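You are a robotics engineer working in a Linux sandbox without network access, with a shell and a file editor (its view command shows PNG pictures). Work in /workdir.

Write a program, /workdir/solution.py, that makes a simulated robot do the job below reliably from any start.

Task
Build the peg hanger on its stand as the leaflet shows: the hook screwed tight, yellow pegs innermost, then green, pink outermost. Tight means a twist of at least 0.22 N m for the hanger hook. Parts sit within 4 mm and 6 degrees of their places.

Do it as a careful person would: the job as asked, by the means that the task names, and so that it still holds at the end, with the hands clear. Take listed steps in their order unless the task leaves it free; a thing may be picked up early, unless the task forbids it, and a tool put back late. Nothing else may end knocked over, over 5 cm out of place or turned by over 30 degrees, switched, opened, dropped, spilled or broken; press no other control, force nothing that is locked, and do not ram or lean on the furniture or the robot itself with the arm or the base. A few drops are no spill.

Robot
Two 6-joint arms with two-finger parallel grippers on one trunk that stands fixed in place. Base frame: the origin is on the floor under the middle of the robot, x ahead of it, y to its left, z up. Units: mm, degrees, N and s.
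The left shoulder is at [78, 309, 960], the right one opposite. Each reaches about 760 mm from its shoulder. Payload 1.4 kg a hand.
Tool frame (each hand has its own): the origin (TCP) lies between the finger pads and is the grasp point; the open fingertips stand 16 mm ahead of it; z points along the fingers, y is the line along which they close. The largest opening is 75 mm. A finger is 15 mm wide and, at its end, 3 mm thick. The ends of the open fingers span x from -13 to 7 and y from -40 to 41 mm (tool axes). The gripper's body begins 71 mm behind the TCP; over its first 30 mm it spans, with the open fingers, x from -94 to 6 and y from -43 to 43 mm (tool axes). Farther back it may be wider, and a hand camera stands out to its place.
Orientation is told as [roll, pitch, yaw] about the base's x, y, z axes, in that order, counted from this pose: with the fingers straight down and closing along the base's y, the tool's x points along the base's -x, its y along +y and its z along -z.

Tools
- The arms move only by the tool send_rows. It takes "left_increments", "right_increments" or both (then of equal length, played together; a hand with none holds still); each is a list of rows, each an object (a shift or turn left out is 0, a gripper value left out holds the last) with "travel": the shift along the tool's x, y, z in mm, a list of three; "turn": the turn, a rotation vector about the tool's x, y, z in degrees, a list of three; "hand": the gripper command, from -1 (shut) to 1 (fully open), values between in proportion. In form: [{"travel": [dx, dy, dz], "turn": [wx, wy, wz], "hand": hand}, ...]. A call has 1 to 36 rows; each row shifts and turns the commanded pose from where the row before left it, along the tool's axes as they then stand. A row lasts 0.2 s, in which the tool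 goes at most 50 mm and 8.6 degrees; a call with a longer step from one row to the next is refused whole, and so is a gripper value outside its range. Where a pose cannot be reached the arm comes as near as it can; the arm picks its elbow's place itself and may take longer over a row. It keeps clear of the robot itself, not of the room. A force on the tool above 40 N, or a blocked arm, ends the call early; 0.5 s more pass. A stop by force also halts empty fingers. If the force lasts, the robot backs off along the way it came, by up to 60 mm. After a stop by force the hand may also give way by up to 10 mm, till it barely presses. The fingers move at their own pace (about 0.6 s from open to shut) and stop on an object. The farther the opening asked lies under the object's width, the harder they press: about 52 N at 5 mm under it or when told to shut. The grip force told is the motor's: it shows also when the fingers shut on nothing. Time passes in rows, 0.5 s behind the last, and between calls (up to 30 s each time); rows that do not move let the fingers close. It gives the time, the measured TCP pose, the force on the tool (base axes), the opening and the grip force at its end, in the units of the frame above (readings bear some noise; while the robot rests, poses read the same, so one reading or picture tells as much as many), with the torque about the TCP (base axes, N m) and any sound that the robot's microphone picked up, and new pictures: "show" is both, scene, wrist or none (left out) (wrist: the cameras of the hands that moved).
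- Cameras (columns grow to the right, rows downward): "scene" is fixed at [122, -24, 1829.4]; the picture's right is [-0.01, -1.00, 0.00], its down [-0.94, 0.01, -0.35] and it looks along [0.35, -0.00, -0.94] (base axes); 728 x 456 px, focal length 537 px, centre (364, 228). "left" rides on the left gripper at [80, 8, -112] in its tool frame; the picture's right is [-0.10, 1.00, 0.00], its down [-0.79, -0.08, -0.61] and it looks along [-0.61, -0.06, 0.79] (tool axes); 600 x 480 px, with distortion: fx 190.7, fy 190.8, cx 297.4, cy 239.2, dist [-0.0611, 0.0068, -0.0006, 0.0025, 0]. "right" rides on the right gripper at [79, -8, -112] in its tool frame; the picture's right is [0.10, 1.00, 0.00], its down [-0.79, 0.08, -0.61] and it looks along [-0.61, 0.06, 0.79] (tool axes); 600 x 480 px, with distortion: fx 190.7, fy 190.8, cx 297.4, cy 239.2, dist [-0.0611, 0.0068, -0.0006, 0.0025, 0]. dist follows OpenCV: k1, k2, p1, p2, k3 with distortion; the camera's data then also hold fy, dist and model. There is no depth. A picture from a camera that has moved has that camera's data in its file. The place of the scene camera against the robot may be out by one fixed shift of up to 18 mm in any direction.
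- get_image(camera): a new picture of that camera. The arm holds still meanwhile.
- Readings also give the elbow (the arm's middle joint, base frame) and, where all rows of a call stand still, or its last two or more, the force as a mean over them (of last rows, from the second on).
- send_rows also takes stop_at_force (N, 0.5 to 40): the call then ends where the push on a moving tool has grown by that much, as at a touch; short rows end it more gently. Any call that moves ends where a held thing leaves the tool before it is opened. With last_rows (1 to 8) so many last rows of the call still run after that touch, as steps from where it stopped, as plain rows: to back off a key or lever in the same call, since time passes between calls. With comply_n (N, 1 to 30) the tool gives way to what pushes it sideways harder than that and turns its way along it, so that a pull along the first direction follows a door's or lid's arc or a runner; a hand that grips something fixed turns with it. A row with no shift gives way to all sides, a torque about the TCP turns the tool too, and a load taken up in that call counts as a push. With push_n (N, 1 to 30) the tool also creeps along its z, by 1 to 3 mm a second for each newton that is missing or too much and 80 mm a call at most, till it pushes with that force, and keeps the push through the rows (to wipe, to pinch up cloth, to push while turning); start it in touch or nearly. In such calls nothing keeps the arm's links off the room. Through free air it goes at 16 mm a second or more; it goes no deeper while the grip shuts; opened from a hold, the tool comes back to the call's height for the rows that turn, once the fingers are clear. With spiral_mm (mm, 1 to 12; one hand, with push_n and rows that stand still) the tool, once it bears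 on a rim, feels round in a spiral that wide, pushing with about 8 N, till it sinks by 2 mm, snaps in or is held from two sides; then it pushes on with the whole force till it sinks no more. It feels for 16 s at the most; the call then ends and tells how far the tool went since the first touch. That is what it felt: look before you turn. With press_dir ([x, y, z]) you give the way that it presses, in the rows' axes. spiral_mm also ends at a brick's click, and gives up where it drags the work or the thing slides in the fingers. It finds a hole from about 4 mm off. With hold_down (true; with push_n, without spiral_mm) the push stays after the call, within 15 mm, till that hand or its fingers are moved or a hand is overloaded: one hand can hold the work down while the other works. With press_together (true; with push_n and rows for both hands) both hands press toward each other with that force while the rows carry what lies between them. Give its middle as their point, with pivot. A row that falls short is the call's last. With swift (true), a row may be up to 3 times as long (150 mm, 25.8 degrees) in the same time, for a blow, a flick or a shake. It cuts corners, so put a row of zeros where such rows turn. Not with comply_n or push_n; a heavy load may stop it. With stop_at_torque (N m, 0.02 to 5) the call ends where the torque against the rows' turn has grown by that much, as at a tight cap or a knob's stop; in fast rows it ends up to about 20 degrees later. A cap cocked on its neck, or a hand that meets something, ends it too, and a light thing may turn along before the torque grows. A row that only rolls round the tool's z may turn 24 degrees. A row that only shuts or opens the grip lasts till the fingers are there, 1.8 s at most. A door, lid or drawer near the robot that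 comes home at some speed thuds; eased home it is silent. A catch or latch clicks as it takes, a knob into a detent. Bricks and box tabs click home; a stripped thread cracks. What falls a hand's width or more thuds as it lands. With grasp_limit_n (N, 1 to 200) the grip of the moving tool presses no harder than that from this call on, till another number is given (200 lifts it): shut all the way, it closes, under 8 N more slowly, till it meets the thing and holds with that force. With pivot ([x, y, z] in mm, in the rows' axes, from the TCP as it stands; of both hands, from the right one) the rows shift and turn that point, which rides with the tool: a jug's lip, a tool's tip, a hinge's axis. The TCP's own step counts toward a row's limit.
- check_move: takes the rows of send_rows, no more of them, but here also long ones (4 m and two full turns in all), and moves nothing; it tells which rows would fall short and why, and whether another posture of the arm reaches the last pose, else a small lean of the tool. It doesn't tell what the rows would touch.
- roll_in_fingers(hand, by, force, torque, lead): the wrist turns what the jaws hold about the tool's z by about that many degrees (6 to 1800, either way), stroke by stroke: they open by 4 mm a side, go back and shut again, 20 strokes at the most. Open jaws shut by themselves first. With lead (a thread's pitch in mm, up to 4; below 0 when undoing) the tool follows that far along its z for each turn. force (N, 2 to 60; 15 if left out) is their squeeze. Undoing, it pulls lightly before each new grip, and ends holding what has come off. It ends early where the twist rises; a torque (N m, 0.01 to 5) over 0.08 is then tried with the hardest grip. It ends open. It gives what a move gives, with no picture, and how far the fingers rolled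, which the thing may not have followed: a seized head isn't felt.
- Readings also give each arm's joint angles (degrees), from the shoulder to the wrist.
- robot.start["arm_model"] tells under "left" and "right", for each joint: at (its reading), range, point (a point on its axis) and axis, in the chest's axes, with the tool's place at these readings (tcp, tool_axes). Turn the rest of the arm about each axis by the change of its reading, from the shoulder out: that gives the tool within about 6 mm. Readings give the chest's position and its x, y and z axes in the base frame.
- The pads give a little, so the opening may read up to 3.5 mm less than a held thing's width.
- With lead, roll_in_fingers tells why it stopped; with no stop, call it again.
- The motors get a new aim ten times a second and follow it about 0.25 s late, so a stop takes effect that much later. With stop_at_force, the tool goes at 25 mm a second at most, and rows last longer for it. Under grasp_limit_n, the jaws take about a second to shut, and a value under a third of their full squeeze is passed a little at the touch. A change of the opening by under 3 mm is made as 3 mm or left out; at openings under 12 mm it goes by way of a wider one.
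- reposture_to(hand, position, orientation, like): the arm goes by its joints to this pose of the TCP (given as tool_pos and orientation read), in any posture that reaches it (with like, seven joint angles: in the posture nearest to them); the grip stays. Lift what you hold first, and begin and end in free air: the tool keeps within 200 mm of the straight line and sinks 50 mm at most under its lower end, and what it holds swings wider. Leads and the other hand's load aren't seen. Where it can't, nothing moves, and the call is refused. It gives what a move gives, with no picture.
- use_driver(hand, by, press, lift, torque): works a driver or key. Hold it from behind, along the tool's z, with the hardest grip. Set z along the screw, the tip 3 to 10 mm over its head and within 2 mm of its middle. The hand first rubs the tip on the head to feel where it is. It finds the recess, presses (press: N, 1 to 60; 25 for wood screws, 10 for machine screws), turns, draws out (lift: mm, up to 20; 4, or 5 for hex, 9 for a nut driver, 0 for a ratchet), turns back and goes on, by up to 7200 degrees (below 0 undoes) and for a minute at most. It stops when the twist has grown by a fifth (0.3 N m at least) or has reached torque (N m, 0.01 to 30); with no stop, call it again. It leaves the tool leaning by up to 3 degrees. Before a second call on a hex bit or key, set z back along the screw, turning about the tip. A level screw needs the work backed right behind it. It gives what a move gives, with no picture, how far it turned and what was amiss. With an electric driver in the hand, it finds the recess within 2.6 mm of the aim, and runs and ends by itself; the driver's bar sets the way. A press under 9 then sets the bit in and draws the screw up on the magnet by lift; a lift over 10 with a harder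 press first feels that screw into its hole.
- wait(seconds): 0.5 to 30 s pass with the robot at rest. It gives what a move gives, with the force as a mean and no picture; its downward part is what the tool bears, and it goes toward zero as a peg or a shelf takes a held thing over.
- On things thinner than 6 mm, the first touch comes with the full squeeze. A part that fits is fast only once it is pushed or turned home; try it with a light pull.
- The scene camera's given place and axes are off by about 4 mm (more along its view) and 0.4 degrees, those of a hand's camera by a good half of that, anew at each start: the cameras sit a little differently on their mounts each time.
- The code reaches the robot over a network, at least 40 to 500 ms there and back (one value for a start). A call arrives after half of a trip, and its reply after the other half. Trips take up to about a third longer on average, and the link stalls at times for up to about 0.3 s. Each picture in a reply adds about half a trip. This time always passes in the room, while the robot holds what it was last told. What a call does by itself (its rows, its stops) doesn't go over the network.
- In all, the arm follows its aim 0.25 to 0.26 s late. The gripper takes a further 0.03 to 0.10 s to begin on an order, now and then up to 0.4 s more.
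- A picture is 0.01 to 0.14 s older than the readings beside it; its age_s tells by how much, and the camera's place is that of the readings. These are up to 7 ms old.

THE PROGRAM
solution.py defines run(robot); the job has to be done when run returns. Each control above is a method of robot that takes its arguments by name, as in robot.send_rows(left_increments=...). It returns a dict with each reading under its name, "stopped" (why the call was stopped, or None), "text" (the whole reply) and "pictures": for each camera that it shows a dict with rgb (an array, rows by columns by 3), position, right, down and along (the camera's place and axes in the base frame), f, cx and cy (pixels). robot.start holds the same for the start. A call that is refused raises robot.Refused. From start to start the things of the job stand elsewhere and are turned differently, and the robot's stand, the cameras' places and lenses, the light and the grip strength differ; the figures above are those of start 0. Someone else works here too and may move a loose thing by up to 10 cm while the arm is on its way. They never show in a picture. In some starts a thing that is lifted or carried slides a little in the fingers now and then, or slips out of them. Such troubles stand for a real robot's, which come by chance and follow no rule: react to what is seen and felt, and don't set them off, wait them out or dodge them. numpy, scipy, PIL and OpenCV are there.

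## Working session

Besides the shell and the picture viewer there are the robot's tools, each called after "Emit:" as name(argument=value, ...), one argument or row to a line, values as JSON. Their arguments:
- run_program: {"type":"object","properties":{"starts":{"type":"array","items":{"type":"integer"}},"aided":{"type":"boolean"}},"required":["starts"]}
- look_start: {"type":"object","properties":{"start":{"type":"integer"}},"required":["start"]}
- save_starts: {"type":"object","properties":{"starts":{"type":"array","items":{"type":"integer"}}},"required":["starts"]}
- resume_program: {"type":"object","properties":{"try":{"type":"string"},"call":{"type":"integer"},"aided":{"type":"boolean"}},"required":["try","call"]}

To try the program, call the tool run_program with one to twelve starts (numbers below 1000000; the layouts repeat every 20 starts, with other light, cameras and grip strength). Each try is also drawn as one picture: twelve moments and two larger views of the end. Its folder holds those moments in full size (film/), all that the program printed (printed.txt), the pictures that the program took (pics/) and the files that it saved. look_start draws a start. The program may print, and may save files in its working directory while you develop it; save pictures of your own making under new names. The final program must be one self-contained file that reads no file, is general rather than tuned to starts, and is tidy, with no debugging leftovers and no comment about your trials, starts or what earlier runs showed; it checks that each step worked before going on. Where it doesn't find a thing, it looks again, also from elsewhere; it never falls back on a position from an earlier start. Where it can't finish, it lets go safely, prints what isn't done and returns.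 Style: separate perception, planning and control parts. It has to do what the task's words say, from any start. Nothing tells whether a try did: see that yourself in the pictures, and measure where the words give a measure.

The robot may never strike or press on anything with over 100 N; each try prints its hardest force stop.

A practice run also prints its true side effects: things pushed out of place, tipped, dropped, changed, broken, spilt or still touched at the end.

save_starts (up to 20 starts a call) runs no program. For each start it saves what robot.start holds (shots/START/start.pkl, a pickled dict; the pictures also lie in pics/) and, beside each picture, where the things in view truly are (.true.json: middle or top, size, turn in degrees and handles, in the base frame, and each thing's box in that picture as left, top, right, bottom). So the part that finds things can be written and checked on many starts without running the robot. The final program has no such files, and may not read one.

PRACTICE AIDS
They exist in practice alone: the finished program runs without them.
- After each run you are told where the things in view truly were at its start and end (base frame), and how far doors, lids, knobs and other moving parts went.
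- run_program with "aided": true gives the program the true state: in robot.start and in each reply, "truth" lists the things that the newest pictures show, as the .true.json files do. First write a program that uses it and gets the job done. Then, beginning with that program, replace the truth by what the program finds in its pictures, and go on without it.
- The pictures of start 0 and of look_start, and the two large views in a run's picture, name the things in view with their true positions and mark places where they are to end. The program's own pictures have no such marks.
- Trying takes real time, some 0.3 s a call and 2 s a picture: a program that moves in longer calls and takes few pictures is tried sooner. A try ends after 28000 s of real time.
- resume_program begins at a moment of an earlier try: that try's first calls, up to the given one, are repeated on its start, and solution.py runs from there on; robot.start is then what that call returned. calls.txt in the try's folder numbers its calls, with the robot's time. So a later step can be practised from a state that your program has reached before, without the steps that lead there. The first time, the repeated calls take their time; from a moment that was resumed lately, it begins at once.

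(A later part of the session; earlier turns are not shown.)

```bash
cd /workdir && cat src/b_parts.py src/d_world.py
```

```text
# ======================================================================================
# Shapes of the things and of the robot
# ======================================================================================

TABLE = 740.0
TABLE_AREA = np.array([[320.0, -560.0], [900.0, 560.0]])
POST_TOP, TENON_TOP = 85.5, 98.4
HUB_TOP, STUD_TOP = 27.7, 51.5
SOCKET = 17.5
ARM_THICK, TONGUE, TONGUE_END = 9.2, -70.5, -29.0
RINGS = (-20.0, 20.0, 60.0)
RAIL_TOP, RACK_TOP = 26.8, 90.0
PEG_HEAD, PEG_HANDLES, PEG_LENGTH = 13.2, 39.5, 92.0
HOOK_EYE, HOOK_HOME, THREAD_PITCH = 52.5, HUB_TOP + ARM_THICK, 2.5
RACK_HOLES = [(x, y) for x in (-50, 0, 50) for y in (-69, -23, 23, 69)]
PEG_COLOURS = ("yellow", "green", "pink")
ON_RAILS = at(z=RAIL_TOP + ARM_THICK)


@dataclass(eq=False)
class Part:
    """A kind of thing: its shape, over how many degrees its heading may differ when it stands right,
    how it may rest (the right way first), and the other poses in which it looks much the same."""
    name: str
    body: Body
    headings: float
    rests: list = field(default_factory=lambda: [np.eye(4)])
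    lookalikes: list = ()

    def stances(self, rest, step):
        """The ways in which it may be turned while it rests so."""
        span = self.headings if rest[2, :3] @ self.rests[0][2, :3] > 0.95 else 360
        return [at(yaw=yaw) @ rest for yaw in np.arange(-span / 2, span / 2, step)]


def lying(body, *downs):
    """The poses in which a body lies on the table with about these of its directions downward."""
    planes = ConvexHull(body.corners).equations
    centre = body.core.mean(0)
    feet = centre - (planes[:, :3] @ centre + planes[:, 3])[:, None] * planes[:, :3]
    stable = planes[(feet @ planes[:, :3].T + planes[:, 3]).max(1) < 0.3]
    faces = [stable[(stable[:, :3] @ down).argmax()] for down in downs]
    return [pose(Rotation.align_vectors(-Z, face[:3])[0].as_matrix(), -face[3] * Z) for face in faces]


TENON = Part("tenon", Body([box(both(7.85), both(7.85), (POST_TOP - 0.5, TENON_TOP))], 1.5).sample(), 90)


def stand_part():
    return Part("stand", Body([Cylinder(49.6, 0, 11.2), Cylinder(16.2, 11, POST_TOP), *TENON.body.solids]).sample(), 90)


def hub_part():
    sockets = [box((SOCKET - 4.15, SOCKET + 4.15), both(6.25), (4, HUB_TOP + 1), at(yaw=yaw))
               for yaw in range(0, 360, 90)]
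    body = Body([box(both(26), both(26), (0, HUB_TOP), holes=sockets), Cylinder(4.7, HUB_TOP - 1, STUD_TOP)]).sample()
    return Part("hub", body, 90, lying(body, -Z, X, X + 1.2 * Z))


def arm_part():
    flat = (-ARM_THICK, 0)
    rings = [Cylinder(14.9, *flat, at(x), [Cylinder(9.25, -ARM_THICK - 0.1, 0.1, at(x))]) for x in RINGS]
    necks = [box((x + 11, x + 29), both(6.95), flat) for x in RINGS[:2]]
    bar = box((-75, RINGS[0] - 10), both(9.85), flat)
    tongue = box((TONGUE - 3.9, TONGUE + 3.9), both(5.9), (TONGUE_END, -1))
    body = Body(rings + necks + [bar, tongue]).sample()
    return Part("arm", body, 360, lying(body, -Z, Y, -Y, Y - 0.45 * Z, -Y - 0.45 * Z, Z), [at(yaw=180), at(2 * RINGS[1], yaw=180)])


def hook_part():
    upright = pose(rot(90 * X), (0, 0, HOOK_EYE))
    mouth = Solid([(x, y, z + HOOK_EYE) for x, z in ((0, 0), (-40, -8), (-40, -40), (0, -40)) for y in both(3.85)])
    eye = Cylinder(22, *both(3.75), upright, [Cylinder(15, *both(3.85), upright), mouth])
    body = Body([Cylinder(26, 0, 4.8), Cylinder(14.2, 4, 20), Cylinder(4.3, 19, 33), eye]).sample()
    return Part("hook", body, 360, lying(body, -Z, Y + 0.3 * Z, 0.3 * Z - Y, X, -X), [at(yaw=180)])


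def peg_part():
    profile = ((7.3, -PEG_HANDLES), (5.4, -PEG_HANDLES), (2.2, -62), (-0.1, -66), (-0.1, -68), (5.5, -68))
    handles = [Solid([(x, side * y, z) for x in both(4) for y, z in profile]) for side in (-1, 1)]
    jaws = Solid([(x, y, z) for x in both(4) for half, z in ((5.5, -67.9), (5.5, -80), (2.8, -PEG_LENGTH)) for y in both(half)])
    knob = [Cylinder(11.1, -PEG_HEAD, 0), Cylinder(8.9, -21, -PEG_HEAD + 1), cone((8.8, -20.9), (1.9, -28))]
    body = Body([*knob, Cylinder(1.9, -52, -22), *handles, jaws]).sample()
    return Part("peg", body, 360, lying(body, X, X + Y, Y, Y - X))


def rack_part():
    legs = [box(both(75), (95.4, 104.6), (0, RACK_TOP), at(yaw=yaw)) for yaw in (0, 180)]
    return Part("rack", Body([box(both(75), both(104.6), (RACK_TOP - 8, RACK_TOP))] + legs, 4).sample(), 180)


def rails_part():
    rails = [box((x - 4.8, x + 4.8), both(100), (0, RAIL_TOP)) for x in (-46, 40)]
    ties = [box((-46, 40), (y - 4, y + 4), (0, 8)) for y in both(96)]
    return Part("rails", Body(rails + ties).sample(), 360)


def leaflet_part():
    return Part("leaflet", Body([box((0, 298), both(210.5), (-2, 0))], 5).sample(), 100, [pose(rot(-56.5 * Y), (0, 0, 3))])


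STAND, HUB, ARM, HOOK, PEG = stand_part(), hub_part(), arm_part(), hook_part(), peg_part()
RACK, RAILS, LEAFLET = rack_part(), rails_part(), leaflet_part()

FINGER_TIP = ((6, 16, 3), (-7, 16, 3), (-17, 4, 5), (-35, -18, 9), (5.5, -18, 10), (5.5, 0, 7))
FINGER_ROOT = ((-35, -18, 9), (5.5, -18, 10), (5.5, -62, 25), (-55, -33, 10), (-55, -62, 25))
FINGER_HEEL = ((-55, -33, 10), (-95, -47, 6), (-95, -62, 12), (-55, -62, 25))


def finger(side):
    """One finger with its pad in the plane y = 0; each corner is x, z and the thickness there."""
    return Body([Solid([(x, side * y, z) for x, z, thick in piece for y in (0, thick)])
                 for piece in (FINGER_TIP, FINGER_ROOT, FINGER_HEEL)])


FINGERS = {side: finger(side) for side in (-1, 1)}
PALM = Body([box((-94, 6), both(43), (-101, -66)), Cylinder(32, -205, -100, at(-44))])
CAMERA_POD = Body([box((74, 102), both(21), (-136, -106)), box((-20, 80), both(12), (-130, -112))])
UPPER_ARM = Body([Cylinder(48, -30, 300)])
WRIST = Body([Cylinder(48, -45, 85)])


def gripper(opening):
    """The bodies of a gripper, each with its pose in the tool frame."""
    return [(body, at(y=side * opening / 2)) for side, body in FINGERS.items()] + [(PALM, at()), (CAMERA_POD, at())]


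def links(points):
    """The bodies of an arm's links, given the points on its joints' axes."""
    return [(body, facing(points[i + 1] - points[i], points[i])) for i, body in ((1, UPPER_ARM), (2, UPPER_ARM), (3, WRIST))]


# How far a thing may have shifted: by a knock, by a slip in the fingers, or by a turn between the pads.
KNOCK, SLIP, PIVOT = spread(3.5, 4), (3.5, 1, 3.5, 2.5, 9, 2.5), (0.7, 0.3, 0.7, 1, 8, 1)
# How far a thing may be from resting flat: where it was set out, or where it fell.
FLAT, PROPPED = spread(0.5, 0.3), np.array([0.5, 0.5, 12, 10, 10, 0.3])


class Belief:
    """A Kalman filter over the robot's calibration and the poses of all things."""

    def __init__(self):
        self.mean, self.covariance, self.used = np.zeros(300), np.zeros((300, 300)), 0

    def add(self, sigma, mean=0.0):
        block = slice(self.used, self.used + len(sigma))
        self.used, self.mean[block] = block.stop, mean
        self.loosen(block, sigma)
        return block

    def rows(self, block, matrix):
        """A Jacobian that is this matrix on the block and zero elsewhere."""
        jacobian = np.zeros((len(matrix), len(self.mean)))
        jacobian[:, block] = matrix
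        return jacobian

    def spread_of(self, jacobian):
        return jacobian @ self.covariance @ jacobian.T

    def loosen(self, block, sigma):
        self.covariance[block, block] += np.diag(np.square(sigma))

    def redefine(self, block, jacobian, sigma):
        """Makes the block's error a function of all errors, plus fresh noise."""
        own, cross = self.spread_of(jacobian), jacobian @ self.covariance
        self.covariance[block], self.covariance[:, block] = cross, cross.T
        self.covariance[block, block] = own
        self.loosen(block, sigma)

    def update(self, jacobian, surprise, noise):
        cross = self.covariance @ jacobian.T
        gain = cross @ np.linalg.inv(jacobian @ cross + noise)
        self.mean += gain @ surprise
        self.covariance -= gain @ cross.T
        self.covariance = (self.covariance + self.covariance.T) / 2


def told_pose(readings, side):
    rotation = Rotation.from_euler("xyz", readings[side + "_orientation"], degrees=True).as_matrix()
    return pose(rotation @ np.diag([-1.0, 1, -1]), readings[side + "_tool_pos"])


class Limb:
    """Where one arm truly is, given what its motors read."""
    PLAY = np.array([0.14, 0.09, 0.06, 0.12, 0.16, 0.12])
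    MASSES = np.array([1.2, 1.0, 0.5, 0.8])
    CARRIED_BY = np.triu(np.ones((4, 4)))[[0, 0, 1, 2, 3, 3]]

    def __init__(self, side, start, belief):
        self.side, self.belief = side, belief
        self.linkage = Linkage(start["arm_model"][side], np.array(start["chest position"]))
        self.mount = inverse(told_pose(start, side)) @ View(side, start["pictures"][side]).told
        self.offsets = belief.add([2.0] * 6)
        self.sag = belief.add([0, 0.05, 0.08, 0.25, 0.5, 0.8], [0, 0.02, 0.06, 0.28, 0.68, 1.5])
        self.footing = belief.add([4, 4, 4, 0.8, 0.8, 0])
        self.mount_error = belief.add(spread(1.5, 0.3))
        self.play = belief.add(self.PLAY)
        self.joints, self.opening = self.linkage.backward(told_pose(start, side)), 75.0

    def note(self, joints):
        """Takes new motor angles; the play in the joints is then another."""
        travel = np.abs(joints - self.joints).max()
        if travel > 0.12:
            self.belief.mean[self.play] *= 0.4
            self.belief.redefine(self.play, self.belief.rows(self.play, 0.4 * np.eye(6)), 0.92 * self.PLAY)
            self.belief.loosen(self.offsets, [0.004 * np.sqrt(travel)] * 6)
        self.joints = joints

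    def gravity(self, joints):
        """The torque of the arm's own weight about each joint, N m."""
        tool, points, axes = self.linkage.chain(joints)
        centres = np.array([points[1:3].mean(0), points[2:4].mean(0), points[4], apply(tool, np.array([-35, 0, -90]))])
        moments = np.cross(centres[None] - points[:, None], -0.0098 * Z) @ axes[..., None]
        return (moments[..., 0] * self.MASSES * self.CARRIED_BY).sum(1)

    def bend(self, joints):
        """By how much the links stand off the motors' angles."""
        mean = self.belief.mean
        return mean[self.offsets] + mean[self.sag] * self.gravity(joints)

    def base(self):
        foot = pose(position=self.linkage.base)
        return nudge(foot, self.belief.mean[self.footing]) @ inverse(foot)

    def chain(self, joints):
        tool, points, _ = self.linkage.chain(joints + self.bend(joints))
        base = self.base()
        return base @ tool, apply(base, points)

    def tool(self):
        """The tool's pose now and its Jacobian on the belief."""
        angles = self.joints + self.bend(self.joints) + self.belief.mean[self.play]
        tool, slopes, rows = self.base() @ self.linkage.forward(angles), self.linkage.jacobian(angles), self.belief.rows
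        return tool, (rows(self.offsets, slopes) + rows(self.play, slopes)
                      + rows(self.sag, slopes * self.gravity(self.joints))
                      + rows(self.footing, carried(tool[:3, 3] - self.linkage.base)))

    def attached(self, place, block):
        """Pose and Jacobian of something fixed to the tool, whose own error is in this block."""
        tool, jacobian = self.tool()
        place = tool @ nudge(place, self.belief.mean[block])
        return place, carried(place[:3, 3] - tool[:3, 3]) @ jacobian + self.belief.rows(block, turned(tool))

    def rough_joints(self, tools):
        return self.linkage.backward(inverse(self.base()) @ tools) - self.belief.mean[self.offsets]

    def joints_for(self, tool):
        """The motor angles that truly put the tool there."""
        angles = self.linkage.backward(inverse(self.base()) @ tool)
        return angles - self.bend(angles - self.belief.mean[self.offsets])

    def bodies(self, joints=None, opening=None):
        tool, points = self.chain(self.joints if joints is None else joints)
        hand = gripper(self.opening if opening is None else opening)
        return [(body, tool @ place) for body, place in hand] + links(points)


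@dataclass(eq=False)
class Thing:
    """One real thing; its place is in its holder's tool frame while it is held.  Home: seen to be right in its seat."""
    part: Part
    colour: str
    block: slice
    place: np.ndarray = None
    holder: Limb = None
    seat: "Seat" = None
    home: bool = False
    loose: bool = True

    def __str__(self):
        return f"{self.colour} {self.part.name}"


@dataclass(eq=False)
class Seat:
    """A place for a part on another thing: its poses there, how deep it goes in, its leading point,
    and how far it has to be screwed on before it stays."""
    base: Thing
    poses: list
    depth: float
    tip: np.ndarray
    screw: float = 0


class World:
    """What is known of the robot and the things on the table."""

    def __init__(self, start):
        self.belief = Belief()
        self.limbs = {side: Limb(side, start, self.belief) for side in ("left", "right")}
        self.scene_error = self.belief.add(spread(11, 0.4))
        self.things = []

    def new(self, part, colour, loose=True):
        self.things.append(Thing(part, colour, self.belief.add(np.zeros(6)), loose=loose))
        return self.things[-1]

    def known(self, *left_out):
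        return [thing for thing in self.things if thing.place is not None and thing not in left_out]

    def locate(self, thing):
        if thing.holder:
            return thing.holder.attached(thing.place, thing.block)
        return nudge(thing.place, self.belief.mean[thing.block]), self.belief.rows(thing.block, np.eye(6))

    def pose(self, thing):
        return self.locate(thing)[0] if thing.holder else nudge(thing.place, self.belief.mean[thing.block])

    def grip(self, thing):
        """A held thing's pose in the tool frame."""
        return nudge(thing.place, self.belief.mean[thing.block])

    def put(self, thing, place, sigma, like=None, holder=None):
        """Sets a thing's pose, as uncertain as the given (pose, Jacobian) that it hangs on, and sigma more."""
        jacobian = np.zeros((6, len(self.belief.mean)))
        if like:
            jacobian = carried(place[:3, 3] - like[0][:3, 3]) @ like[1]
        if holder:
            tool, of_tool = holder.tool()
            jacobian = turned(tool).T @ (jacobian - carried(place[:3, 3] - tool[:3, 3]) @ of_tool)
            place = inverse(tool) @ place
        thing.place, thing.holder, thing.seat, thing.home, self.belief.mean[thing.block] = place, holder, None, False, 0
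        self.belief.redefine(thing.block, jacobian, sigma)

    def held_by(self, limb):
        return next((thing for thing in self.things if thing.holder is limb), None)

    def view(self, camera, picture):
        view = View(camera, picture)
        if camera in self.limbs:
            limb = self.limbs[camera]
            limb.note(limb.linkage.backward(view.told @ inverse(limb.mount)))
        return view

    def camera(self, view):
        if view.camera in self.limbs:
            limb = self.limbs[view.camera]
            return limb.attached(limb.mount, limb.mount_error)
        return nudge(view.told, self.belief.mean[self.scene_error]), self.belief.rows(self.scene_error, np.eye(6))

    def matcher(self, view, thing):
        view.pose = self.camera(view)[0]
        screens = [(other.part.body, self.pose(other), -0.15) for other in self.known(thing)]
        for side, limb in self.limbs.items():
            bodies = limb.bodies()
            screens += [(*body, 1.5) for body in bodies[:3]] if side == view.camera else [(*body, 6) for body in bodies]
        alike = [(other.part.body, self.pose(other), 2) for other in self.known(thing) if other.colour == thing.colour]
        return Matcher(view, thing.part, thing.colour, screens, alike)

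    def relation(self, view, thing):
        """A thing's pose, and the Jacobian of its twist as the camera would see it."""
        (place, of_thing), (camera, of_camera) = self.locate(thing), self.camera(view)
        return place, of_thing - carried(place[:3, 3] - camera[:3, 3]) @ of_camera

    def mishap(self, thing, sigma):
        """The covariance of a shift of a thing at rest or, along the tool's axes, of a held one between the pads."""
        if not thing.holder:
            return np.diag(np.square(sigma))
        tool = thing.holder.tool()[0]
        root = carried(self.pose(thing)[:3, 3] - apply(tool, 10 * Z)) @ turned(tool) * sigma
        return root @ root.T

    def measure(self, view, thing, shift=None):
        """Updates the belief by the thing's look in a picture.  True: seen; False: not there; None: no telling.

        With a shift that it may have had, the thing is sought that far; else it counts only where it was expected.
        """
        place, jacobian = self.relation(view, thing)
        expected, matcher = self.belief.spread_of(jacobian), self.matcher(view, thing)
        if not view.shows(apply(place, thing.part.body.core)).any():
            return None
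        fit = matcher.fit(place, 2 * expected + np.diag(spread(0.5, 0.5) ** 2))
        for reach, doubtful in ((0.3, 0.75), (1, 0.68), (1, 0.6), (4, GOOD_FIT)) if shift is not None else ():
            if fit and fit.quality < doubtful:
                wide = matcher.fit(place, 2 * expected + reach * self.mishap(thing, shift))
                fit = wide if wide and wide.beats(fit, 0.02 + 0.03 * reach) else fit
        if shift is not None and fit and not (thing.holder or thing.seat):
            fit = matcher.unmistaken(fit)
        TRACE(view, thing, fit, place, expected)
        if fit is None or fit.quality < (0.8 if thing.holder else 1) * GOOD_FIT:
            missing = fit and fit.seen > 0.45 and (fit.quality < 0.35 or not thing.seat)
            return False if missing and shift is not None else None
        return self.absorb(view, thing, fit, shift)

    def absorb(self, view, thing, fit, shift=KNOCK):
        """Takes in a fit; one far off what was expected means that the thing, or else the hand, has shifted."""
        place, jacobian = self.relation(view, thing)
        moved = between(place, fit.pose)
        surprise = moved + fit.pull
        if surprise @ np.linalg.solve(self.belief.spread_of(jacobian) + fit.covariance, surprise) > (18 if shift is None else 25):
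            if shift is None:
                return None
            if thing.holder:
                axes = turned(thing.holder.tool()[0])
                self.belief.covariance[thing.block, thing.block] += axes.T @ self.mishap(thing, shift) @ axes
            elif norm(moved[3:]) > 90:
                self.put(thing, fit.pose, spread(10, 5))
                return self.absorb(view, thing, fit)
            elif thing.loose:
                self.jostle(thing, spread(norm(moved[:3]) + 0.5, norm(moved[3:]) + 0.5))
                if thing.seat and thing.seat.base.seat:
                    self.jostle(thing.seat.base, spread(0.3, 2))
            if view.camera in self.limbs and not (thing.holder or view.placed):
                self.belief.loosen(self.limbs[view.camera].play, 3 * Limb.PLAY)
        self.belief.update(jacobian, surprise, fit.covariance)
        view.placed |= not thing.holder
        return True

    def discover(self, view, things, rests, slack=FLAT, support=None):
        """Hunts a picture for things of one kind that have no known place, on the table or on top of another thing."""
        missing, area = [thing for thing in things if thing.place is None], TABLE_AREA
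        if not missing:
            return
        if support:
            corners = apply(self.pose(support), support.part.body.corners)
            area = np.array([corners.min(0), corners.max(0)])[:, :2]
            rests = [shifted(rest, (corners[:, 2].max() - TABLE) * Z) for rest in rests]
        part, colour = missing[0].part, missing[0].colour
        claimed = [(other.part.body, self.pose(other), 8 if other.part is LEAFLET else 4) for other in self.known()
                   if other.colour == colour or other.part is LEAFLET]
        for fit in self.matcher(view, missing[0]).hunt(rests, 0.7 * slack, claimed, area, 6 + 3 * len(missing)):
            place = laid(rests, fit.pose, view.pose[:3, 3])
            shown = fit.quality > GOOD_FIT + 0.05 and fit.seen > (0.25 if part is LEAFLET else 0.5)
            if missing and shown and self.vacant(part, place):
                thing = missing.pop(0)
                self.put(thing, place, RESTING * spread(30, 30) + slack)
                self.absorb(view, thing, fit)

    def square_up(self, view, stand):
        """Finds how the stand's tenon is turned, which only a close picture tells."""
        (place, jacobian), matcher = self.locate(stand), Matcher(view, TENON, stand.colour, [])
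        view.pose, jacobian[5] = self.camera(view)[0], 0
        place = max((place @ at(yaw=yaw) for yaw in range(-45, 45, 2)), key=matcher.contrast)
        self.put(stand, place, (0, 0, 0, 0, 0, 4), (place, jacobian))

    def misfit(self, thing, seat):
        """How far the thing is from its place at the seat's mouth, and the Jacobian of that."""
        (place, of_thing), (base, of_base) = self.locate(thing), self.locate(seat.base)
        point, home = (apply(frame, seat.tip + seat.depth * Z) for frame in (place, base @ seat.poses[0]))
        return point - home, (carried(point - place[:3, 3]) @ of_thing - carried(home - base[:3, 3]) @ of_base)[:3]

    def judge(self, thing):
        """Notes whether a thing sits in its seat, straight and all the way down; if so, each of the two tells of the other."""
        miss, jacobian = self.misfit(thing, thing.seat)
        tilt = lean(inverse(self.pose(thing.seat.base)) @ self.pose(thing))
        thing.home = norm(miss[:2]) < 4 and miss[2] < 4.5 and tilt < 8
        LOG("JUDGE", thing, miss, tilt, thing.home)
        if thing.home:
            self.belief.update(jacobian, -miss, np.diag([0.6, 0.6, 1.2]) ** 2)

    def occupant(self, seat):
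        return next((thing for thing in self.things if thing.seat is seat), None)

    def filled(self, seat):
        return any(thing.seat is seat and thing.home for thing in self.things)

    def stack(self, thing):
        """A thing and all that sits on it."""
        return [thing] + [rider for other in self.things if other.seat and other.seat.base is thing for rider in self.stack(other)]

    def forget(self, thing):
        for rider in self.stack(thing):
            rider.place = rider.seat = rider.holder = None

    def expect(self, view, things, seat):
        """Looks whether one of these things whose place is unknown is in this seat."""
        thing = next((thing for thing in things if thing.place is None), None)
        if thing is None or seat.base.place is None or self.occupant(seat):
            return
        for local in seat.poses[::3]:
            self.put(thing, self.pose(seat.base) @ local, (1.2, 1.2, 0.6, 1.5, 1.5, 3), self.locate(seat.base))
            if self.measure(view, thing):
                thing.seat = seat
                return self.judge(thing)
            self.forget(thing)

    def read_holes(self, view, seats, pegs):
        """Looks which colour of peg is in each of these seats."""
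        for seat in (seat for seat in seats if seat.base.place is not None):
            view.pose = self.camera(view)[0]
            head = view.cells(apply(self.pose(seat.base) @ seat.poses[0], PEG.body.core * (1, 1, 0)))
            colour = max(PEG_COLOURS, key=lambda name: view.colours[name][head].mean())
            if view.colours[colour][head].mean() > 0.4:
                self.expect(view, [peg for peg in pegs if peg.colour == colour], seat)

    def jostle(self, thing, sigma, pivot=np.zeros(3)):
        """Notes that a thing may have shifted, with all that sits on it, about this point of it."""
        pivot = apply(self.pose(thing), pivot)
        slopes = sum(self.belief.rows(rider.block, carried(self.pose(rider)[:3, 3] - pivot).T) for rider in self.stack(thing))
        self.belief.covariance += slopes.T @ np.diag(np.square(sigma)) @ slopes

    def swing(self, thing, angle):
        """Notes that a thing was turned about its upright axis, with all that sits on it."""
        centre = self.pose(thing)[:3, 3]
        for rider in self.stack(thing):
            self.belief.mean[rider.block] += between(self.pose(rider), swung(self.pose(rider), centre, angle))
        self.jostle(thing, (0, 0, 0, 0, 0, 0.4 * angle))

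    def vacant(self, part, place):
        core = apply(place, part.body.core)
        return all((other.part.body.distance(apply(inverse(self.pose(other)), core)) < 0).mean() < 0.2
                   for other in self.known())


def laid(rests, place, eye):
    """The nearest way of resting on the table, slid along the line of sight."""
    rest = max(rests, key=lambda rest: rest[2, :3] @ place[2, :3])
    ray = place[:3, 3] - eye
    spot = place[:3, 3] + ray * (TABLE + rest[2, 3] - place[2, 3]) / ray[2]
    return pose(rot(yaw_of(place @ inverse(rest)) * Z) @ rest[:3, :3], spot)


def TRACE(*arguments):
    pass
```

```bash
cd /workdir && cat src/f_control.py src/c_perception.py
```

```text
# ======================================================================================
# Control
# ======================================================================================

class Setback(Exception):
    """A step did not work; the job looks again and tries anew."""


class Resistance(Setback):
    """A turn has met with the torque at which it was to stop."""


class Hand:
    """Drives one soft arm.  Its joints stick, so fine moves carry a small tremor that dies away."""
    STIFFNESS = np.array([80, 80, 80, 10, 10, 10]) * RAD
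    FRICTION = np.array([0.25, 0.2, 0.25, 0.42, 0.55, 0.38])
    FRICTION_PER_LOAD = np.array([0, 0.09, 0.06, 0.25, 0.2, 0])
    TREMOR_SIGNS = np.array([1, 1, -1, -1, -1, 1])

    def __init__(self, robot, world, side):
        self.robot, self.world, self.side = robot, world, side
        self.limb = world.limbs[side]
        self.linkage = self.limb.linkage
        self.aim, self.target = told_pose(robot.start, side), self.limb.joints
        self.reply, self.refuge, self.misses, self.adrift = robot.start, None, np.zeros((0, 6)), True

    def take(self, reply):
        self.reply = reply
        NOTE(self, reply)
        for side, limb in self.world.limbs.items():
            limb.note(limb.linkage.backward(told_pose(reply, side)))
            limb.opening = reply[side + "_gripper_width"]
        if reply["stopped"]:
            self.aim, self.target, self.adrift = told_pose(reply, self.side), self.limb.joints, True
            raise (Resistance if "torque grew" in reply["stopped"] else Setback)(reply["stopped"])
        if "out of reach" in reply["text"]:
            self.anchor()
            raise Setback("the arm fell short")

    def anchor(self):
        """Makes the robot's commanded pose known: the rows only add to it, and a stop sets it adrift."""
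        self.aim, self.target, self.adrift = told_pose(self.reply, self.side), self.limb.joints, False
        self.take(self.robot.reposture_to(hand=self.side, position=self.reply[self.side + "_tool_pos"],
                                          orientation=self.reply[self.side + "_orientation"],
                                          like=self.reply[self.side + "_joint angles"]))

    def send(self, path, opening=None, **options):
        """Commands these joint angles, one after the other."""
        rows = []
        for joints in path:
            limits = self.linkage.limits
            goal = self.linkage.forward(np.clip(joints, limits[:, 0] + (1, 1, -3, 1, 1, 1), limits[:, 1] - 1))
            goal = shifted(goal, self.trim(goal[:3, 3]))
            start, twist = self.aim, between(self.aim, goal)
            count = int(max(norm(twist[:3]) / 48, norm(twist[3:]) / 8.3)) + 1
            for share in np.arange(1, count + 1) / count:
                ahead = nudge(start, share * twist)
                step = between(np.eye(4), inverse(self.aim) @ ahead)
                rows.append({"travel": step[:3].tolist(), "turn": step[3:].tolist()})
                self.aim = ahead
        if opening is not None:
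            rows[0]["hand"] = 2 * opening / FULL_OPENING - 1
        for first in range(0, len(rows), 36):
            self.take(self.robot.send_rows(**{self.side + "_increments": rows[first:first + 36]}, **options))

    def trembling(self, path, calming=10, strength=1.6):
        """The path with a tremor on it, which fades while the arm stays at its end."""
        sizes = np.r_[np.full(len(path), strength), np.linspace(strength, 0.55, calming), 0]
        path = list(path) + [path[-1]] * (calming + 1)
        tremor = self.TREMOR_SIGNS * (self.FRICTION + self.FRICTION_PER_LOAD * np.abs(self.limb.gravity(self.target)))
        return [joints + tremor * size * (-1) ** row for row, (joints, size) in enumerate(zip(path, sizes))]

    def tool(self):
        return self.limb.tool()[0]

    def sweep(self, waypoints, opening=None):
        """A quick move through free air that ends slowly."""
        if self.adrift:
            self.anchor()
        path = spaced(self.linkage, [self.target] + waypoints, 30, 7)
        quick, slow = path[:-1], spaced(self.linkage, ([self.target] + path)[-2:], 6, 2)
        self.target = waypoints[-1]
        self.send(quick + self.trembling(slow, 7), opening)
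        miss = self.correct()
        if norm(miss[:3]) > 15 or norm(miss[3:]) > 3:
            self.misses, self.adrift = self.misses[1:], True
            raise Setback("the arm did not get there")

    def correct(self):
        """At rest in free air: gives the twist that is missing to the target, and allows for it from now on."""
        tool = self.linkage.forward(self.limb.joints)
        miss, trim = between(tool, self.linkage.forward(self.target)), self.trim(tool[:3, 3])
        LOG("  miss", self.side, miss, trim, self.target)
        self.misses = np.vstack([np.r_[tool[:3, 3], np.clip(miss[:3] + trim, -8, 8)], self.misses])
        return miss

    def trim(self, position):
        """The shift of the command that makes up for the misses noted lately near this position."""
        weights = 0.75 ** np.arange(len(self.misses)) * np.exp(-0.5 * (norm(self.misses[:, :3] - position) / 70) ** 2)
        return weights @ self.misses[:, 3:] / (weights.sum() + 0.9)

    def line(self, goal, step, wobble):
        start = self.limb.chain(self.target)[0]
        twist = between(start, goal)
        count = int(1.3 * max(norm(twist[:3]), 2 * norm(twist[3:])) / step) + 1
        tools = [shifted(nudge(start, twist * np.sin(row / count * np.pi / 2)), wobble * np.sqrt(row / count) * rot(50 * row * Z) @ X)
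                 for row in range(1, count)]
        return [self.limb.joints_for(tool) for tool in tools + [goal]]

    def glide(self, goal, step=4.0, force=0.0, calming=10, wobble=0.0):
        """A straight move that ends slowly; it may spiral round its line and may end pressing down with a force."""
        path = self.line(goal, step, wobble)
        if self.linkage.room(path[-1]) < min(-1, self.linkage.room(self.target) - 1):
            raise Setback("the arm does not reach that far")
        self.target = path[-1]
        self.send(self.trembling(path + [self.pressing(self.target, force)] * bool(force), calming))

    def turn(self, centre, angle, force, stop_at_torque=None):
        """Swings the tool round an upright axis while it presses down; with no torque to stop at, it trembles."""
        start, count = self.limb.chain(self.target)[0], int(abs(angle) / 3) + 1
        path = [self.limb.joints_for(swung(start, centre, angle * (row + 1) / count)) for row in range(count)]
        self.target, path = path[-1], [self.pressing(joints, force) for joints in path]
        if stop_at_torque:
            self.send(path, stop_at_torque=stop_at_torque)
        else:
            self.send(self.trembling(path, 7))

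    def pressing(self, joints, force):
        """The command, a little past these angles, at which the tool bears down with this force."""
        return joints - self.linkage.jacobian(joints)[2] * force / RAD / 1000 / self.STIFFNESS

    def settle(self, goal, across, upright, point=None, tries=3):
        """Brings the tool, or a point that it carries, to rest at the goal in free air."""
        point = goal[:3, 3] if point is None else point
        for _ in range(tries):
            self.glide(goal, 8)
            miss = carried(point - goal[:3, 3]) @ self.correct()
            if norm(miss[:2]) < across and abs(miss[2]) < upright:
                return

    def withdraw(self):
        """Goes straight back to where the hand was last in free air."""
        self.glide(self.limb.chain(self.linkage.within(self.refuge, 1))[0], 7, calming=3)
        self.refuge = None

    def relax(self):
        """Takes all load off the arm where it stands."""
        self.target = self.limb.joints
        self.send(self.trembling([self.target], 4, 0.9))

    def fingers(self, opening):
        self.send([self.target] * 5, opening)

    def grasp(self, width):
        """Shuts the fingers and tells whether they hold something so wide."""
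        self.fingers(0)
        LOG("shut", self.limb.opening, width)
        return -4 < self.limb.opening - width < 2.5

    def view(self):
        return self.world.view(self.side, self.robot.get_image(camera=self.side)["pictures"][self.side])


def LOG(*arguments):
    pass


def NOTE(*arguments):
    pass


# ======================================================================================
# Perception
# ======================================================================================

RANDOM = np.random.default_rng(0)
GOOD_FIT = 0.55
RESTING = np.array([1, 1, 0, 0, 0, 1.0])


def spread(shift, turn):
    return np.array([shift] * 3 + [turn] * 3, float)


class View:
    """One picture with its lens, its edges and its colours; it is placed once a thing on the table was measured in it."""

    def __init__(self, camera, picture):
        self.camera, self.placed = camera, False
        self.image = picture["rgb"].astype(np.float32)
        self.size = np.array(self.image.shape[1::-1])
        self.focal = np.array([picture["f"], picture.get("fy", picture["f"])])
        self.middle = np.array([picture["cx"], picture["cy"]]) - 0.5
        self.distortion = np.array(picture.get("dist", np.zeros(5)), float)
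        axes = np.array([picture["right"], picture["down"], picture["along"]]).T
        self.told = self.pose = pose(nearest_rotation(axes), picture["position"])
        self.smooth = cv2.GaussianBlur(self.image, (0, 0), 0.9)
        self.edge_distance = self.edge_distances()
        self.colours = self.classify(self.table_colour())

    def project(self, points):
        local = apply(inverse(self.pose), points)
        flat = np.clip(local[..., :2] / np.maximum(local[..., 2:], 1), -2.2, 2.2)
        x, y = flat[..., 0], flat[..., 1]
        r = x * x + y * y
        k1, k2, p1, p2, k3 = self.distortion
        gain = 1 + r * (k1 + r * (k2 + r * k3))
        bent = [x * gain + 2 * p1 * x * y + p2 * (r + 2 * x * x), y * gain + p1 * (r + 2 * y * y) + 2 * p2 * x * y]
        return np.stack(bent, -1) * self.focal + self.middle

    def shows(self, points):
        local, pixels = apply(inverse(self.pose), points), self.project(points)
        return ((local[..., 2] > 20) & (norm(local[..., :2]) < 2.1 * local[..., 2])
                & (pixels > 5).all(-1) & (pixels < self.size - 6).all(-1))

    def on_level(self, pixels, height):
        """Where the rays through these pixels meet a level plane; those that miss it go far off."""
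        lens = np.array([[self.focal[0], 0, self.middle[0]], [0, self.focal[1], self.middle[1]], [0, 0, 1]])
        flat = cv2.undistortPointsIter(pixels.reshape(-1, 1, 2).astype(float), lens, self.distortion, None, None,
                                       (3, 30, 1e-8)).reshape(-1, 2)
        rays = np.c_[flat, np.ones(len(flat))] @ self.pose[:3, :3].T
        return self.pose[:3, 3] + rays * ((height - self.pose[2, 3]) / np.minimum(rays[:, 2], -1e-3))[:, None]

    def cells(self, points):
        """Row and column of each point."""
        pixels = np.clip(self.project(points) + 0.5, 0, self.size - 1).astype(int)
        return pixels[..., 1], pixels[..., 0]

    def edge_distances(self):
        """For eight directions, how far each pixel is from an edge that faces that way."""
        gx, gy = cv2.Sobel(self.smooth, cv2.CV_32F, 1, 0), cv2.Sobel(self.smooth, cv2.CV_32F, 0, 1)
        channel = (gx * gx + gy * gy).argmax(2)[..., None]
        gx, gy = (np.take_along_axis(g, channel, 2)[..., 0] for g in (gx, gy))
        edges = cv2.Canny(gx.astype(np.int16), gy.astype(np.int16), 22, 40, L2gradient=True) > 0
        angle = np.arctan2(gy, gx)
        return np.stack([cv2.distanceTransform((~edges | (np.abs(np.sin(angle - k * np.pi / 8)) > 0.36)).astype(np.uint8),
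                                               cv2.DIST_L2, 3) for k in range(8)])

    def table_colour(self):
        grid = np.stack(np.meshgrid(*np.linspace(*TABLE_AREA, 70).T, [TABLE]), -1).reshape(-1, 3)
        colours = self.smooth[self.cells(grid[self.shows(grid)])]
        red, green, blue = np.log(colours + 4).T
        beige = colours[(np.abs(red - green - 0.12) < 0.14) & (np.abs(blue - green + 0.3) < 0.17) & (green > 4)]
        return np.median(beige, axis=0) if len(beige) > 20 else np.array([160.0, 142, 110])

    def classify(self, table):
        """Masks of the parts' colours, judged against the table's so that the light drops out."""
        red, green, blue = np.moveaxis(np.log((self.smooth + 4) / (table + 4)), 2, 0)
        reddish, bluish = red - green, blue - green
        return {"blue": (reddish < -0.11) & (bluish > 0.34),
                "pink": (reddish > 0.28) & (bluish > 0.12),
                "green": (reddish < -0.3) & (bluish < 0.05),
                "yellow": (np.abs(reddish - 0.05) < 0.2) & (bluish < -0.45 - np.maximum(reddish - 0.12, 0) * 4),
                "wood": (reddish > 0.15) & (bluish < 0.05) & (bluish > -0.65),
                "white": (np.abs(reddish + 0.03) < 0.11) & (np.abs(bluish - 0.17) < 0.115) & (green > -0.55)}

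    def seek_edges(self, pixels, normals, reach):
        """For each pixel, how far along its normal the likeliest edge lies, and whether there is one."""
        steps = np.arange(-reach - 1, reach + 1.01, 0.5)
        line = pixels[:, None] + steps[None, :, None] * normals[:, None]
        along = (normals[:, ::-1] * (1, -1))[:, None]
        profile = sum(cv2.remap(self.image, (line + side * along).astype(np.float32), None, cv2.INTER_CUBIC,
                                borderMode=cv2.BORDER_REPLICATE) for side in (-0.7, 0, 0.7)) / 3
        slope = norm(profile[:, 2:] - profile[:, :-2]) / np.sqrt(3)
        before, here, after, steps = slope[:, :-2], slope[:, 1:-1], slope[:, 2:], steps[2:-2]
        score = ((here >= before) & (here > after) & (here > 3)) * np.sqrt(here) * np.exp(-0.5 * (steps / (0.6 * reach)) ** 2)
        best = np.arange(len(pixels)), score.argmax(1)
        fine = 0.25 * (before - after)[best] / np.minimum((before - 2 * here + after)[best], -1e-6)
        return steps[best[1]] + fine, score[best] > 0


@dataclass
class Fit:
    """A part's pose in a picture; pull is the twist by which the guess held it back.

    Quality is the share of its edges that agree, seen the share that is in sight, and evidence their length.
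    """
    pose: np.ndarray
    pull: np.ndarray
    covariance: np.ndarray
    quality: float
    seen: float
    evidence: float

    def beats(self, other, margin):
        return self.quality > other.quality + margin + 5 / self.evidence


@dataclass
class Features:
    """What a picture should show of a part, in the part's frame: edges, points within, and points just outside."""
    points: np.ndarray
    normals: np.ndarray
    weights: np.ndarray
    outer: np.ndarray
    core: np.ndarray
    halo: np.ndarray
    seen: float


def octant(normals):
    return np.round(np.arctan2(normals[..., 1], normals[..., 0]) * 8 / np.pi).astype(int) % 8


class Matcher:
    """Fits one part's shape to one picture, among bodies that may hide it."""

    def __init__(self, view, part, colour, screens, alike=()):
        self.view, self.part, self.body, self.mask = view, part, part.body, view.colours[colour]
        self.eye, self.screens, self.alike = view.pose[:3, 3], screens, alike
        self.pale = colour == "white" and view.camera != "scene"

    def unhidden(self, points, screens=None):
        """Which of these points are in the picture and behind no other body."""
        clear = self.view.shows(points)
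        rays = points - self.eye
        for body, place, grow in self.screens if screens is None else screens:
            centre = apply(place, body.centre) - self.eye
            nearest = np.clip(rays @ centre / (rays ** 2).sum(1), 0, 1)[:, None] * rays
            near = np.flatnonzero(clear & (norm(nearest - centre) < body.radius + grow))
            if len(near):
                back = inverse(place)
                clear[near] = ~body.hides(apply(back, self.eye), apply(back, points[near]), grow)
        return clear

    def features(self, place):
        eye = apply(inverse(place), self.eye)
        points, tangents = self.body.outline(eye)
        front = ~self.body.hides(eye, points, -0.15)
        points, tangents = points[front], tangents[front]
        clear = self.unhidden(apply(place, points))
        points, tangents = points[clear], tangents[clear]
        run = self.view.project(apply(place, points + 0.1 * tangents)) - self.view.project(apply(place, points))
        weights = np.minimum(2, norm(run) * 10 * self.body.step / 3)
        core = self.body.core[self.unhidden(apply(place, self.body.core))]
        aside = unit(np.cross(points - eye, tangents)) * (norm(points - eye) * 3.5 / self.view.focal[0])[:, None]
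        beyond = eye + 8 * (np.vstack([points + aside, points - aside]) - eye)
        outside = ~self.body.hides(eye, beyond, 0.7)
        beyond = RANDOM.permutation(beyond[outside])[:100]
        halo = eye + (beyond[self.unhidden(apply(place, beyond), self.alike)] - eye) / 8
        return Features(points, unit(run)[:, ::-1] * (-1, 1), weights, outside.reshape(2, -1).any(0), core, halo, clear.mean())

    def coloured(self, points):
        """The share of these points that show the part's colour."""
        return self.mask[self.view.cells(points)].sum(-1) / max(1, points.shape[-2])

    def search(self, place, covariance, features):
        """The best-looking pose within the given uncertainty, by repeated sampling."""
        weights = features.weights
        some = RANDOM.choice(len(weights), min(len(weights), 90), replace=False, p=weights / weights.sum())
        direction = octant(features.normals[some])
        root = np.linalg.cholesky(covariance)
        blur = self.blur(place, covariance)
        draws = np.vstack([np.zeros(6), RANDOM.normal(size=(int(np.clip(150 * blur, 200, 2500)), 6))])
        for shrink in (0.4, 0.25, 0.15, 0.1, 0.06, 0.03):
            cap = np.clip(1.5 * blur * shrink, 2.5, 8)
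            twists = draws @ root.T
            turns, origins = (rot(twists[:, 3:]) @ place[:3, :3]).transpose(0, 2, 1), place[:3, 3] + twists[:, None, :3]
            gaps = self.view.edge_distance[(direction, *self.view.cells(features.points[some] @ turns + origins))]
            cost = (np.minimum(gaps, cap).mean(1) / cap + 0.004 * (draws ** 2).sum(1)
                    + 0.5 * self.coloured(features.halo[:30] @ turns + origins)
                    - 0.5 * self.coloured(features.core[:24] @ turns + origins))
            best = draws[np.argsort(cost)[:15]]
            draws = np.vstack([best, np.repeat(best, 20, 0) + 1.3 * shrink * RANDOM.normal(size=(300, 6))])
        return nudge(place, root @ best[0])

    def slopes(self, place, points):
        """Pixels of these points, and how they move with a twist of the part."""
        pixels = self.view.project(apply(place, points))
        moved = [self.view.project(apply(nudge(place, 0.01 * axis), points)) for axis in np.eye(6)]
        return pixels, np.stack([(other - pixels) / 0.01 for other in moved], -1)

    def blur(self, place, covariance):
        """The uncertainty in pixels."""
        slopes = self.slopes(place, self.body.core[:12])[1]
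        return np.sqrt(np.einsum("nij,jk,nik->n", slopes, covariance, slopes).mean())

    def fit(self, guess, covariance):
        """The pose near a guess at which the edges agree best; None if too little is in sight."""
        place, features = guess, self.features(guess)
        covariance = covariance + 1e-4 * np.eye(6)
        if features.weights.sum() > 8 and self.blur(guess, covariance) > 1:
            place = self.search(guess, covariance, features)
            features = self.features(place)
        points, normals, weights = features.points, features.normals, features.weights
        if weights.sum() <= (8 if features.seen > 0.2 else 25):
            return None
        stiffness = np.linalg.inv(covariance)
        for reach in (2.5, 2, 1.5, 1.5):
            pixels, slopes = self.slopes(place, points)
            offsets, found = self.view.seek_edges(pixels, normals, reach)
            slopes = np.einsum("ni,nij->nj", normals, slopes)
            step, drift = np.zeros(6), between(guess, place)
            for _ in range(4):
                trust = weights * found / (1 + ((offsets - slopes @ step) / (0.35 * reach)) ** 2) / 0.5 ** 2
                information = slopes.T @ (slopes * trust[:, None])
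                step = np.linalg.solve(information + stiffness, slopes.T @ (trust * offsets) - stiffness @ drift)
            place = nudge(place, step)
        on_edge = self.view.edge_distance[(octant(normals), *self.view.cells(apply(place, points)))] < 1.5
        quality = np.average(on_edge & found & (np.abs(offsets - slopes @ step) < 0.9),
                             weights=weights * np.where(features.outer, 1, 0.35))
        if len(features.core) > 3:
            quality *= min(1, self.shade(place) + self.coloured(apply(place, features.core)))
        if len(features.halo) > 8:
            quality *= min(1, 1.2 - self.coloured(apply(place, features.halo)))
        information += 1e-3 * np.eye(6)
        drift = between(guess, place)
        unbiased = np.linalg.solve(information, stiffness @ drift)
        return Fit(place, unbiased, np.linalg.inv(information) + self.shape_doubt(place), quality, features.seen, weights.sum())

    def shade(self, place):
        """How much a lack of the part's colour is forgiven: white turns grey in the shadow of a hand."""
        return np.interp(norm(place[:3, 3] - self.eye), (250, 350), (0.92, 0.75)) if self.pale else 0.5

    def unmistaken(self, fit):
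        """The fit, or a clearly better one in a pose that looks much like it."""
        for place in [fit.pose @ other for other in self.part.lookalikes] if fit.quality < 0.8 else ():
            other = self.fit(place, self.leeway(place))
            fit = other if other and other.seen > 0.5 and other.beats(fit, 0.04) else fit
        return fit

    def contrast(self, place):
        """How sharply the picture changes across the part's edges if it has this pose."""
        features = self.features(place)
        pixels, aside = self.view.project(apply(place, features.points)), 0.7 * features.normals
        sides = cv2.remap(self.view.smooth, np.float32([pixels + aside, pixels - aside]), None, cv2.INTER_LINEAR)
        return np.average(np.sqrt(norm(sides[0] - sides[1])), weights=features.weights)

    def shape_doubt(self, place):
        """Covariance that stays however many edges agree, as shading and shape shift them all alike."""
        ray = apply(place, self.body.centre) - self.eye
        pixel = norm(ray) / self.view.focal[0]
        sideways, turn = 0.12 + 0.2 * pixel, 0.002 + 0.3 * pixel / self.body.radius
        sigma = np.array([sideways, sideways, sideways + 0.7 * turn * norm(ray)] + [turn / RAD] * 3)
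        root = carried(-place[:3, :3] @ self.body.centre) @ turned(facing(ray)) * sigma
        return root @ root.T

    def hunt(self, rests, slack, claimed, area, tries):
        """Fits of the part, about as it may rest, wherever its colour shows outside the claimed bodies; best first."""
        mask = cv2.morphologyEx(self.mask.astype(np.uint8), cv2.MORPH_OPEN, np.ones((2, 2)))
        pixels = np.argwhere(mask)[:, ::-1]
        guesses, scores = [], []
        for rest in rests if len(pixels) else ():
            middle = apply(rest, self.body.core).mean(0)
            spots = self.view.on_level(RANDOM.permutation(pixels)[:20000], TABLE + middle[2])
            spots = spots[((spots[:, :2] > area[0]) & (spots[:, :2] < area[1])).all(1)]
            spots = spots[np.unique((spots[:, :2] // (self.body.radius / 9)), axis=0, return_index=True)[1]]
            spots = spots[self.unhidden(spots) & self.unhidden(2 * spots - self.eye, claimed)]
            spots = RANDOM.permutation(spots)[:500]
            for base in self.part.stances(shifted(rest, -middle), np.clip(800 / self.body.radius, 8, 20)) if len(spots) else ():
                scores.append(self.rough_scores(base, spots))
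                guesses += [(base, spot) for spot in spots]
        fits, tried = [], []
        for index in np.argsort(-np.concatenate(scores))[:3000] if scores else ():
            guess = shifted(*guesses[index])
            marks = apply(guess, self.body.core[:8])
            if all(norm(marks - other).mean() > 0.35 * self.body.radius for other in tried):
                tried.append(marks)
                fits.append(self.fit(guess, self.leeway(guess) + np.diag(slack ** 2)))
                if len(tried) == tries:
                    break
        return sorted(map(self.unmistaken, filter(None, fits)), key=lambda fit: -fit.quality * min(1, 0.5 + fit.seen))

    def leeway(self, guess):
        """Covariance of a guess that comes from a hunt."""
        scatter = RESTING * spread(self.body.radius / 9 + 2, 7) + spread(0.012 * norm(guess[:3, 3] - self.eye), 1)
        return np.diag(scatter ** 2)

    def rough_scores(self, base, spots):
        """How well colour and edges agree if the part, turned as base, lay at each of these spots."""
        eye = apply(inverse(shifted(base, np.median(spots, axis=0))), self.eye)
        points, tangents = self.body.outline(eye)
        some = RANDOM.permutation(len(points))[:140]
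        some = some[~self.body.hides(eye, points[some], -0.15)]
        points = apply(base, points[some]) + spots[:, None]
        run = self.view.project(points + tangents[some] @ base[:3, :3].T) - self.view.project(points)
        direction = octant(run[..., ::-1] * (-1, 1))
        cap = np.maximum(3, self.view.focal[0] * self.body.radius / 6 / norm(spots - self.eye))[:, None]
        gaps = np.minimum(self.view.edge_distance[(direction, *self.view.cells(points))] / cap, 1).mean(1)
        return self.coloured(apply(base, self.body.core) + spots[:, None]) - gaps
```

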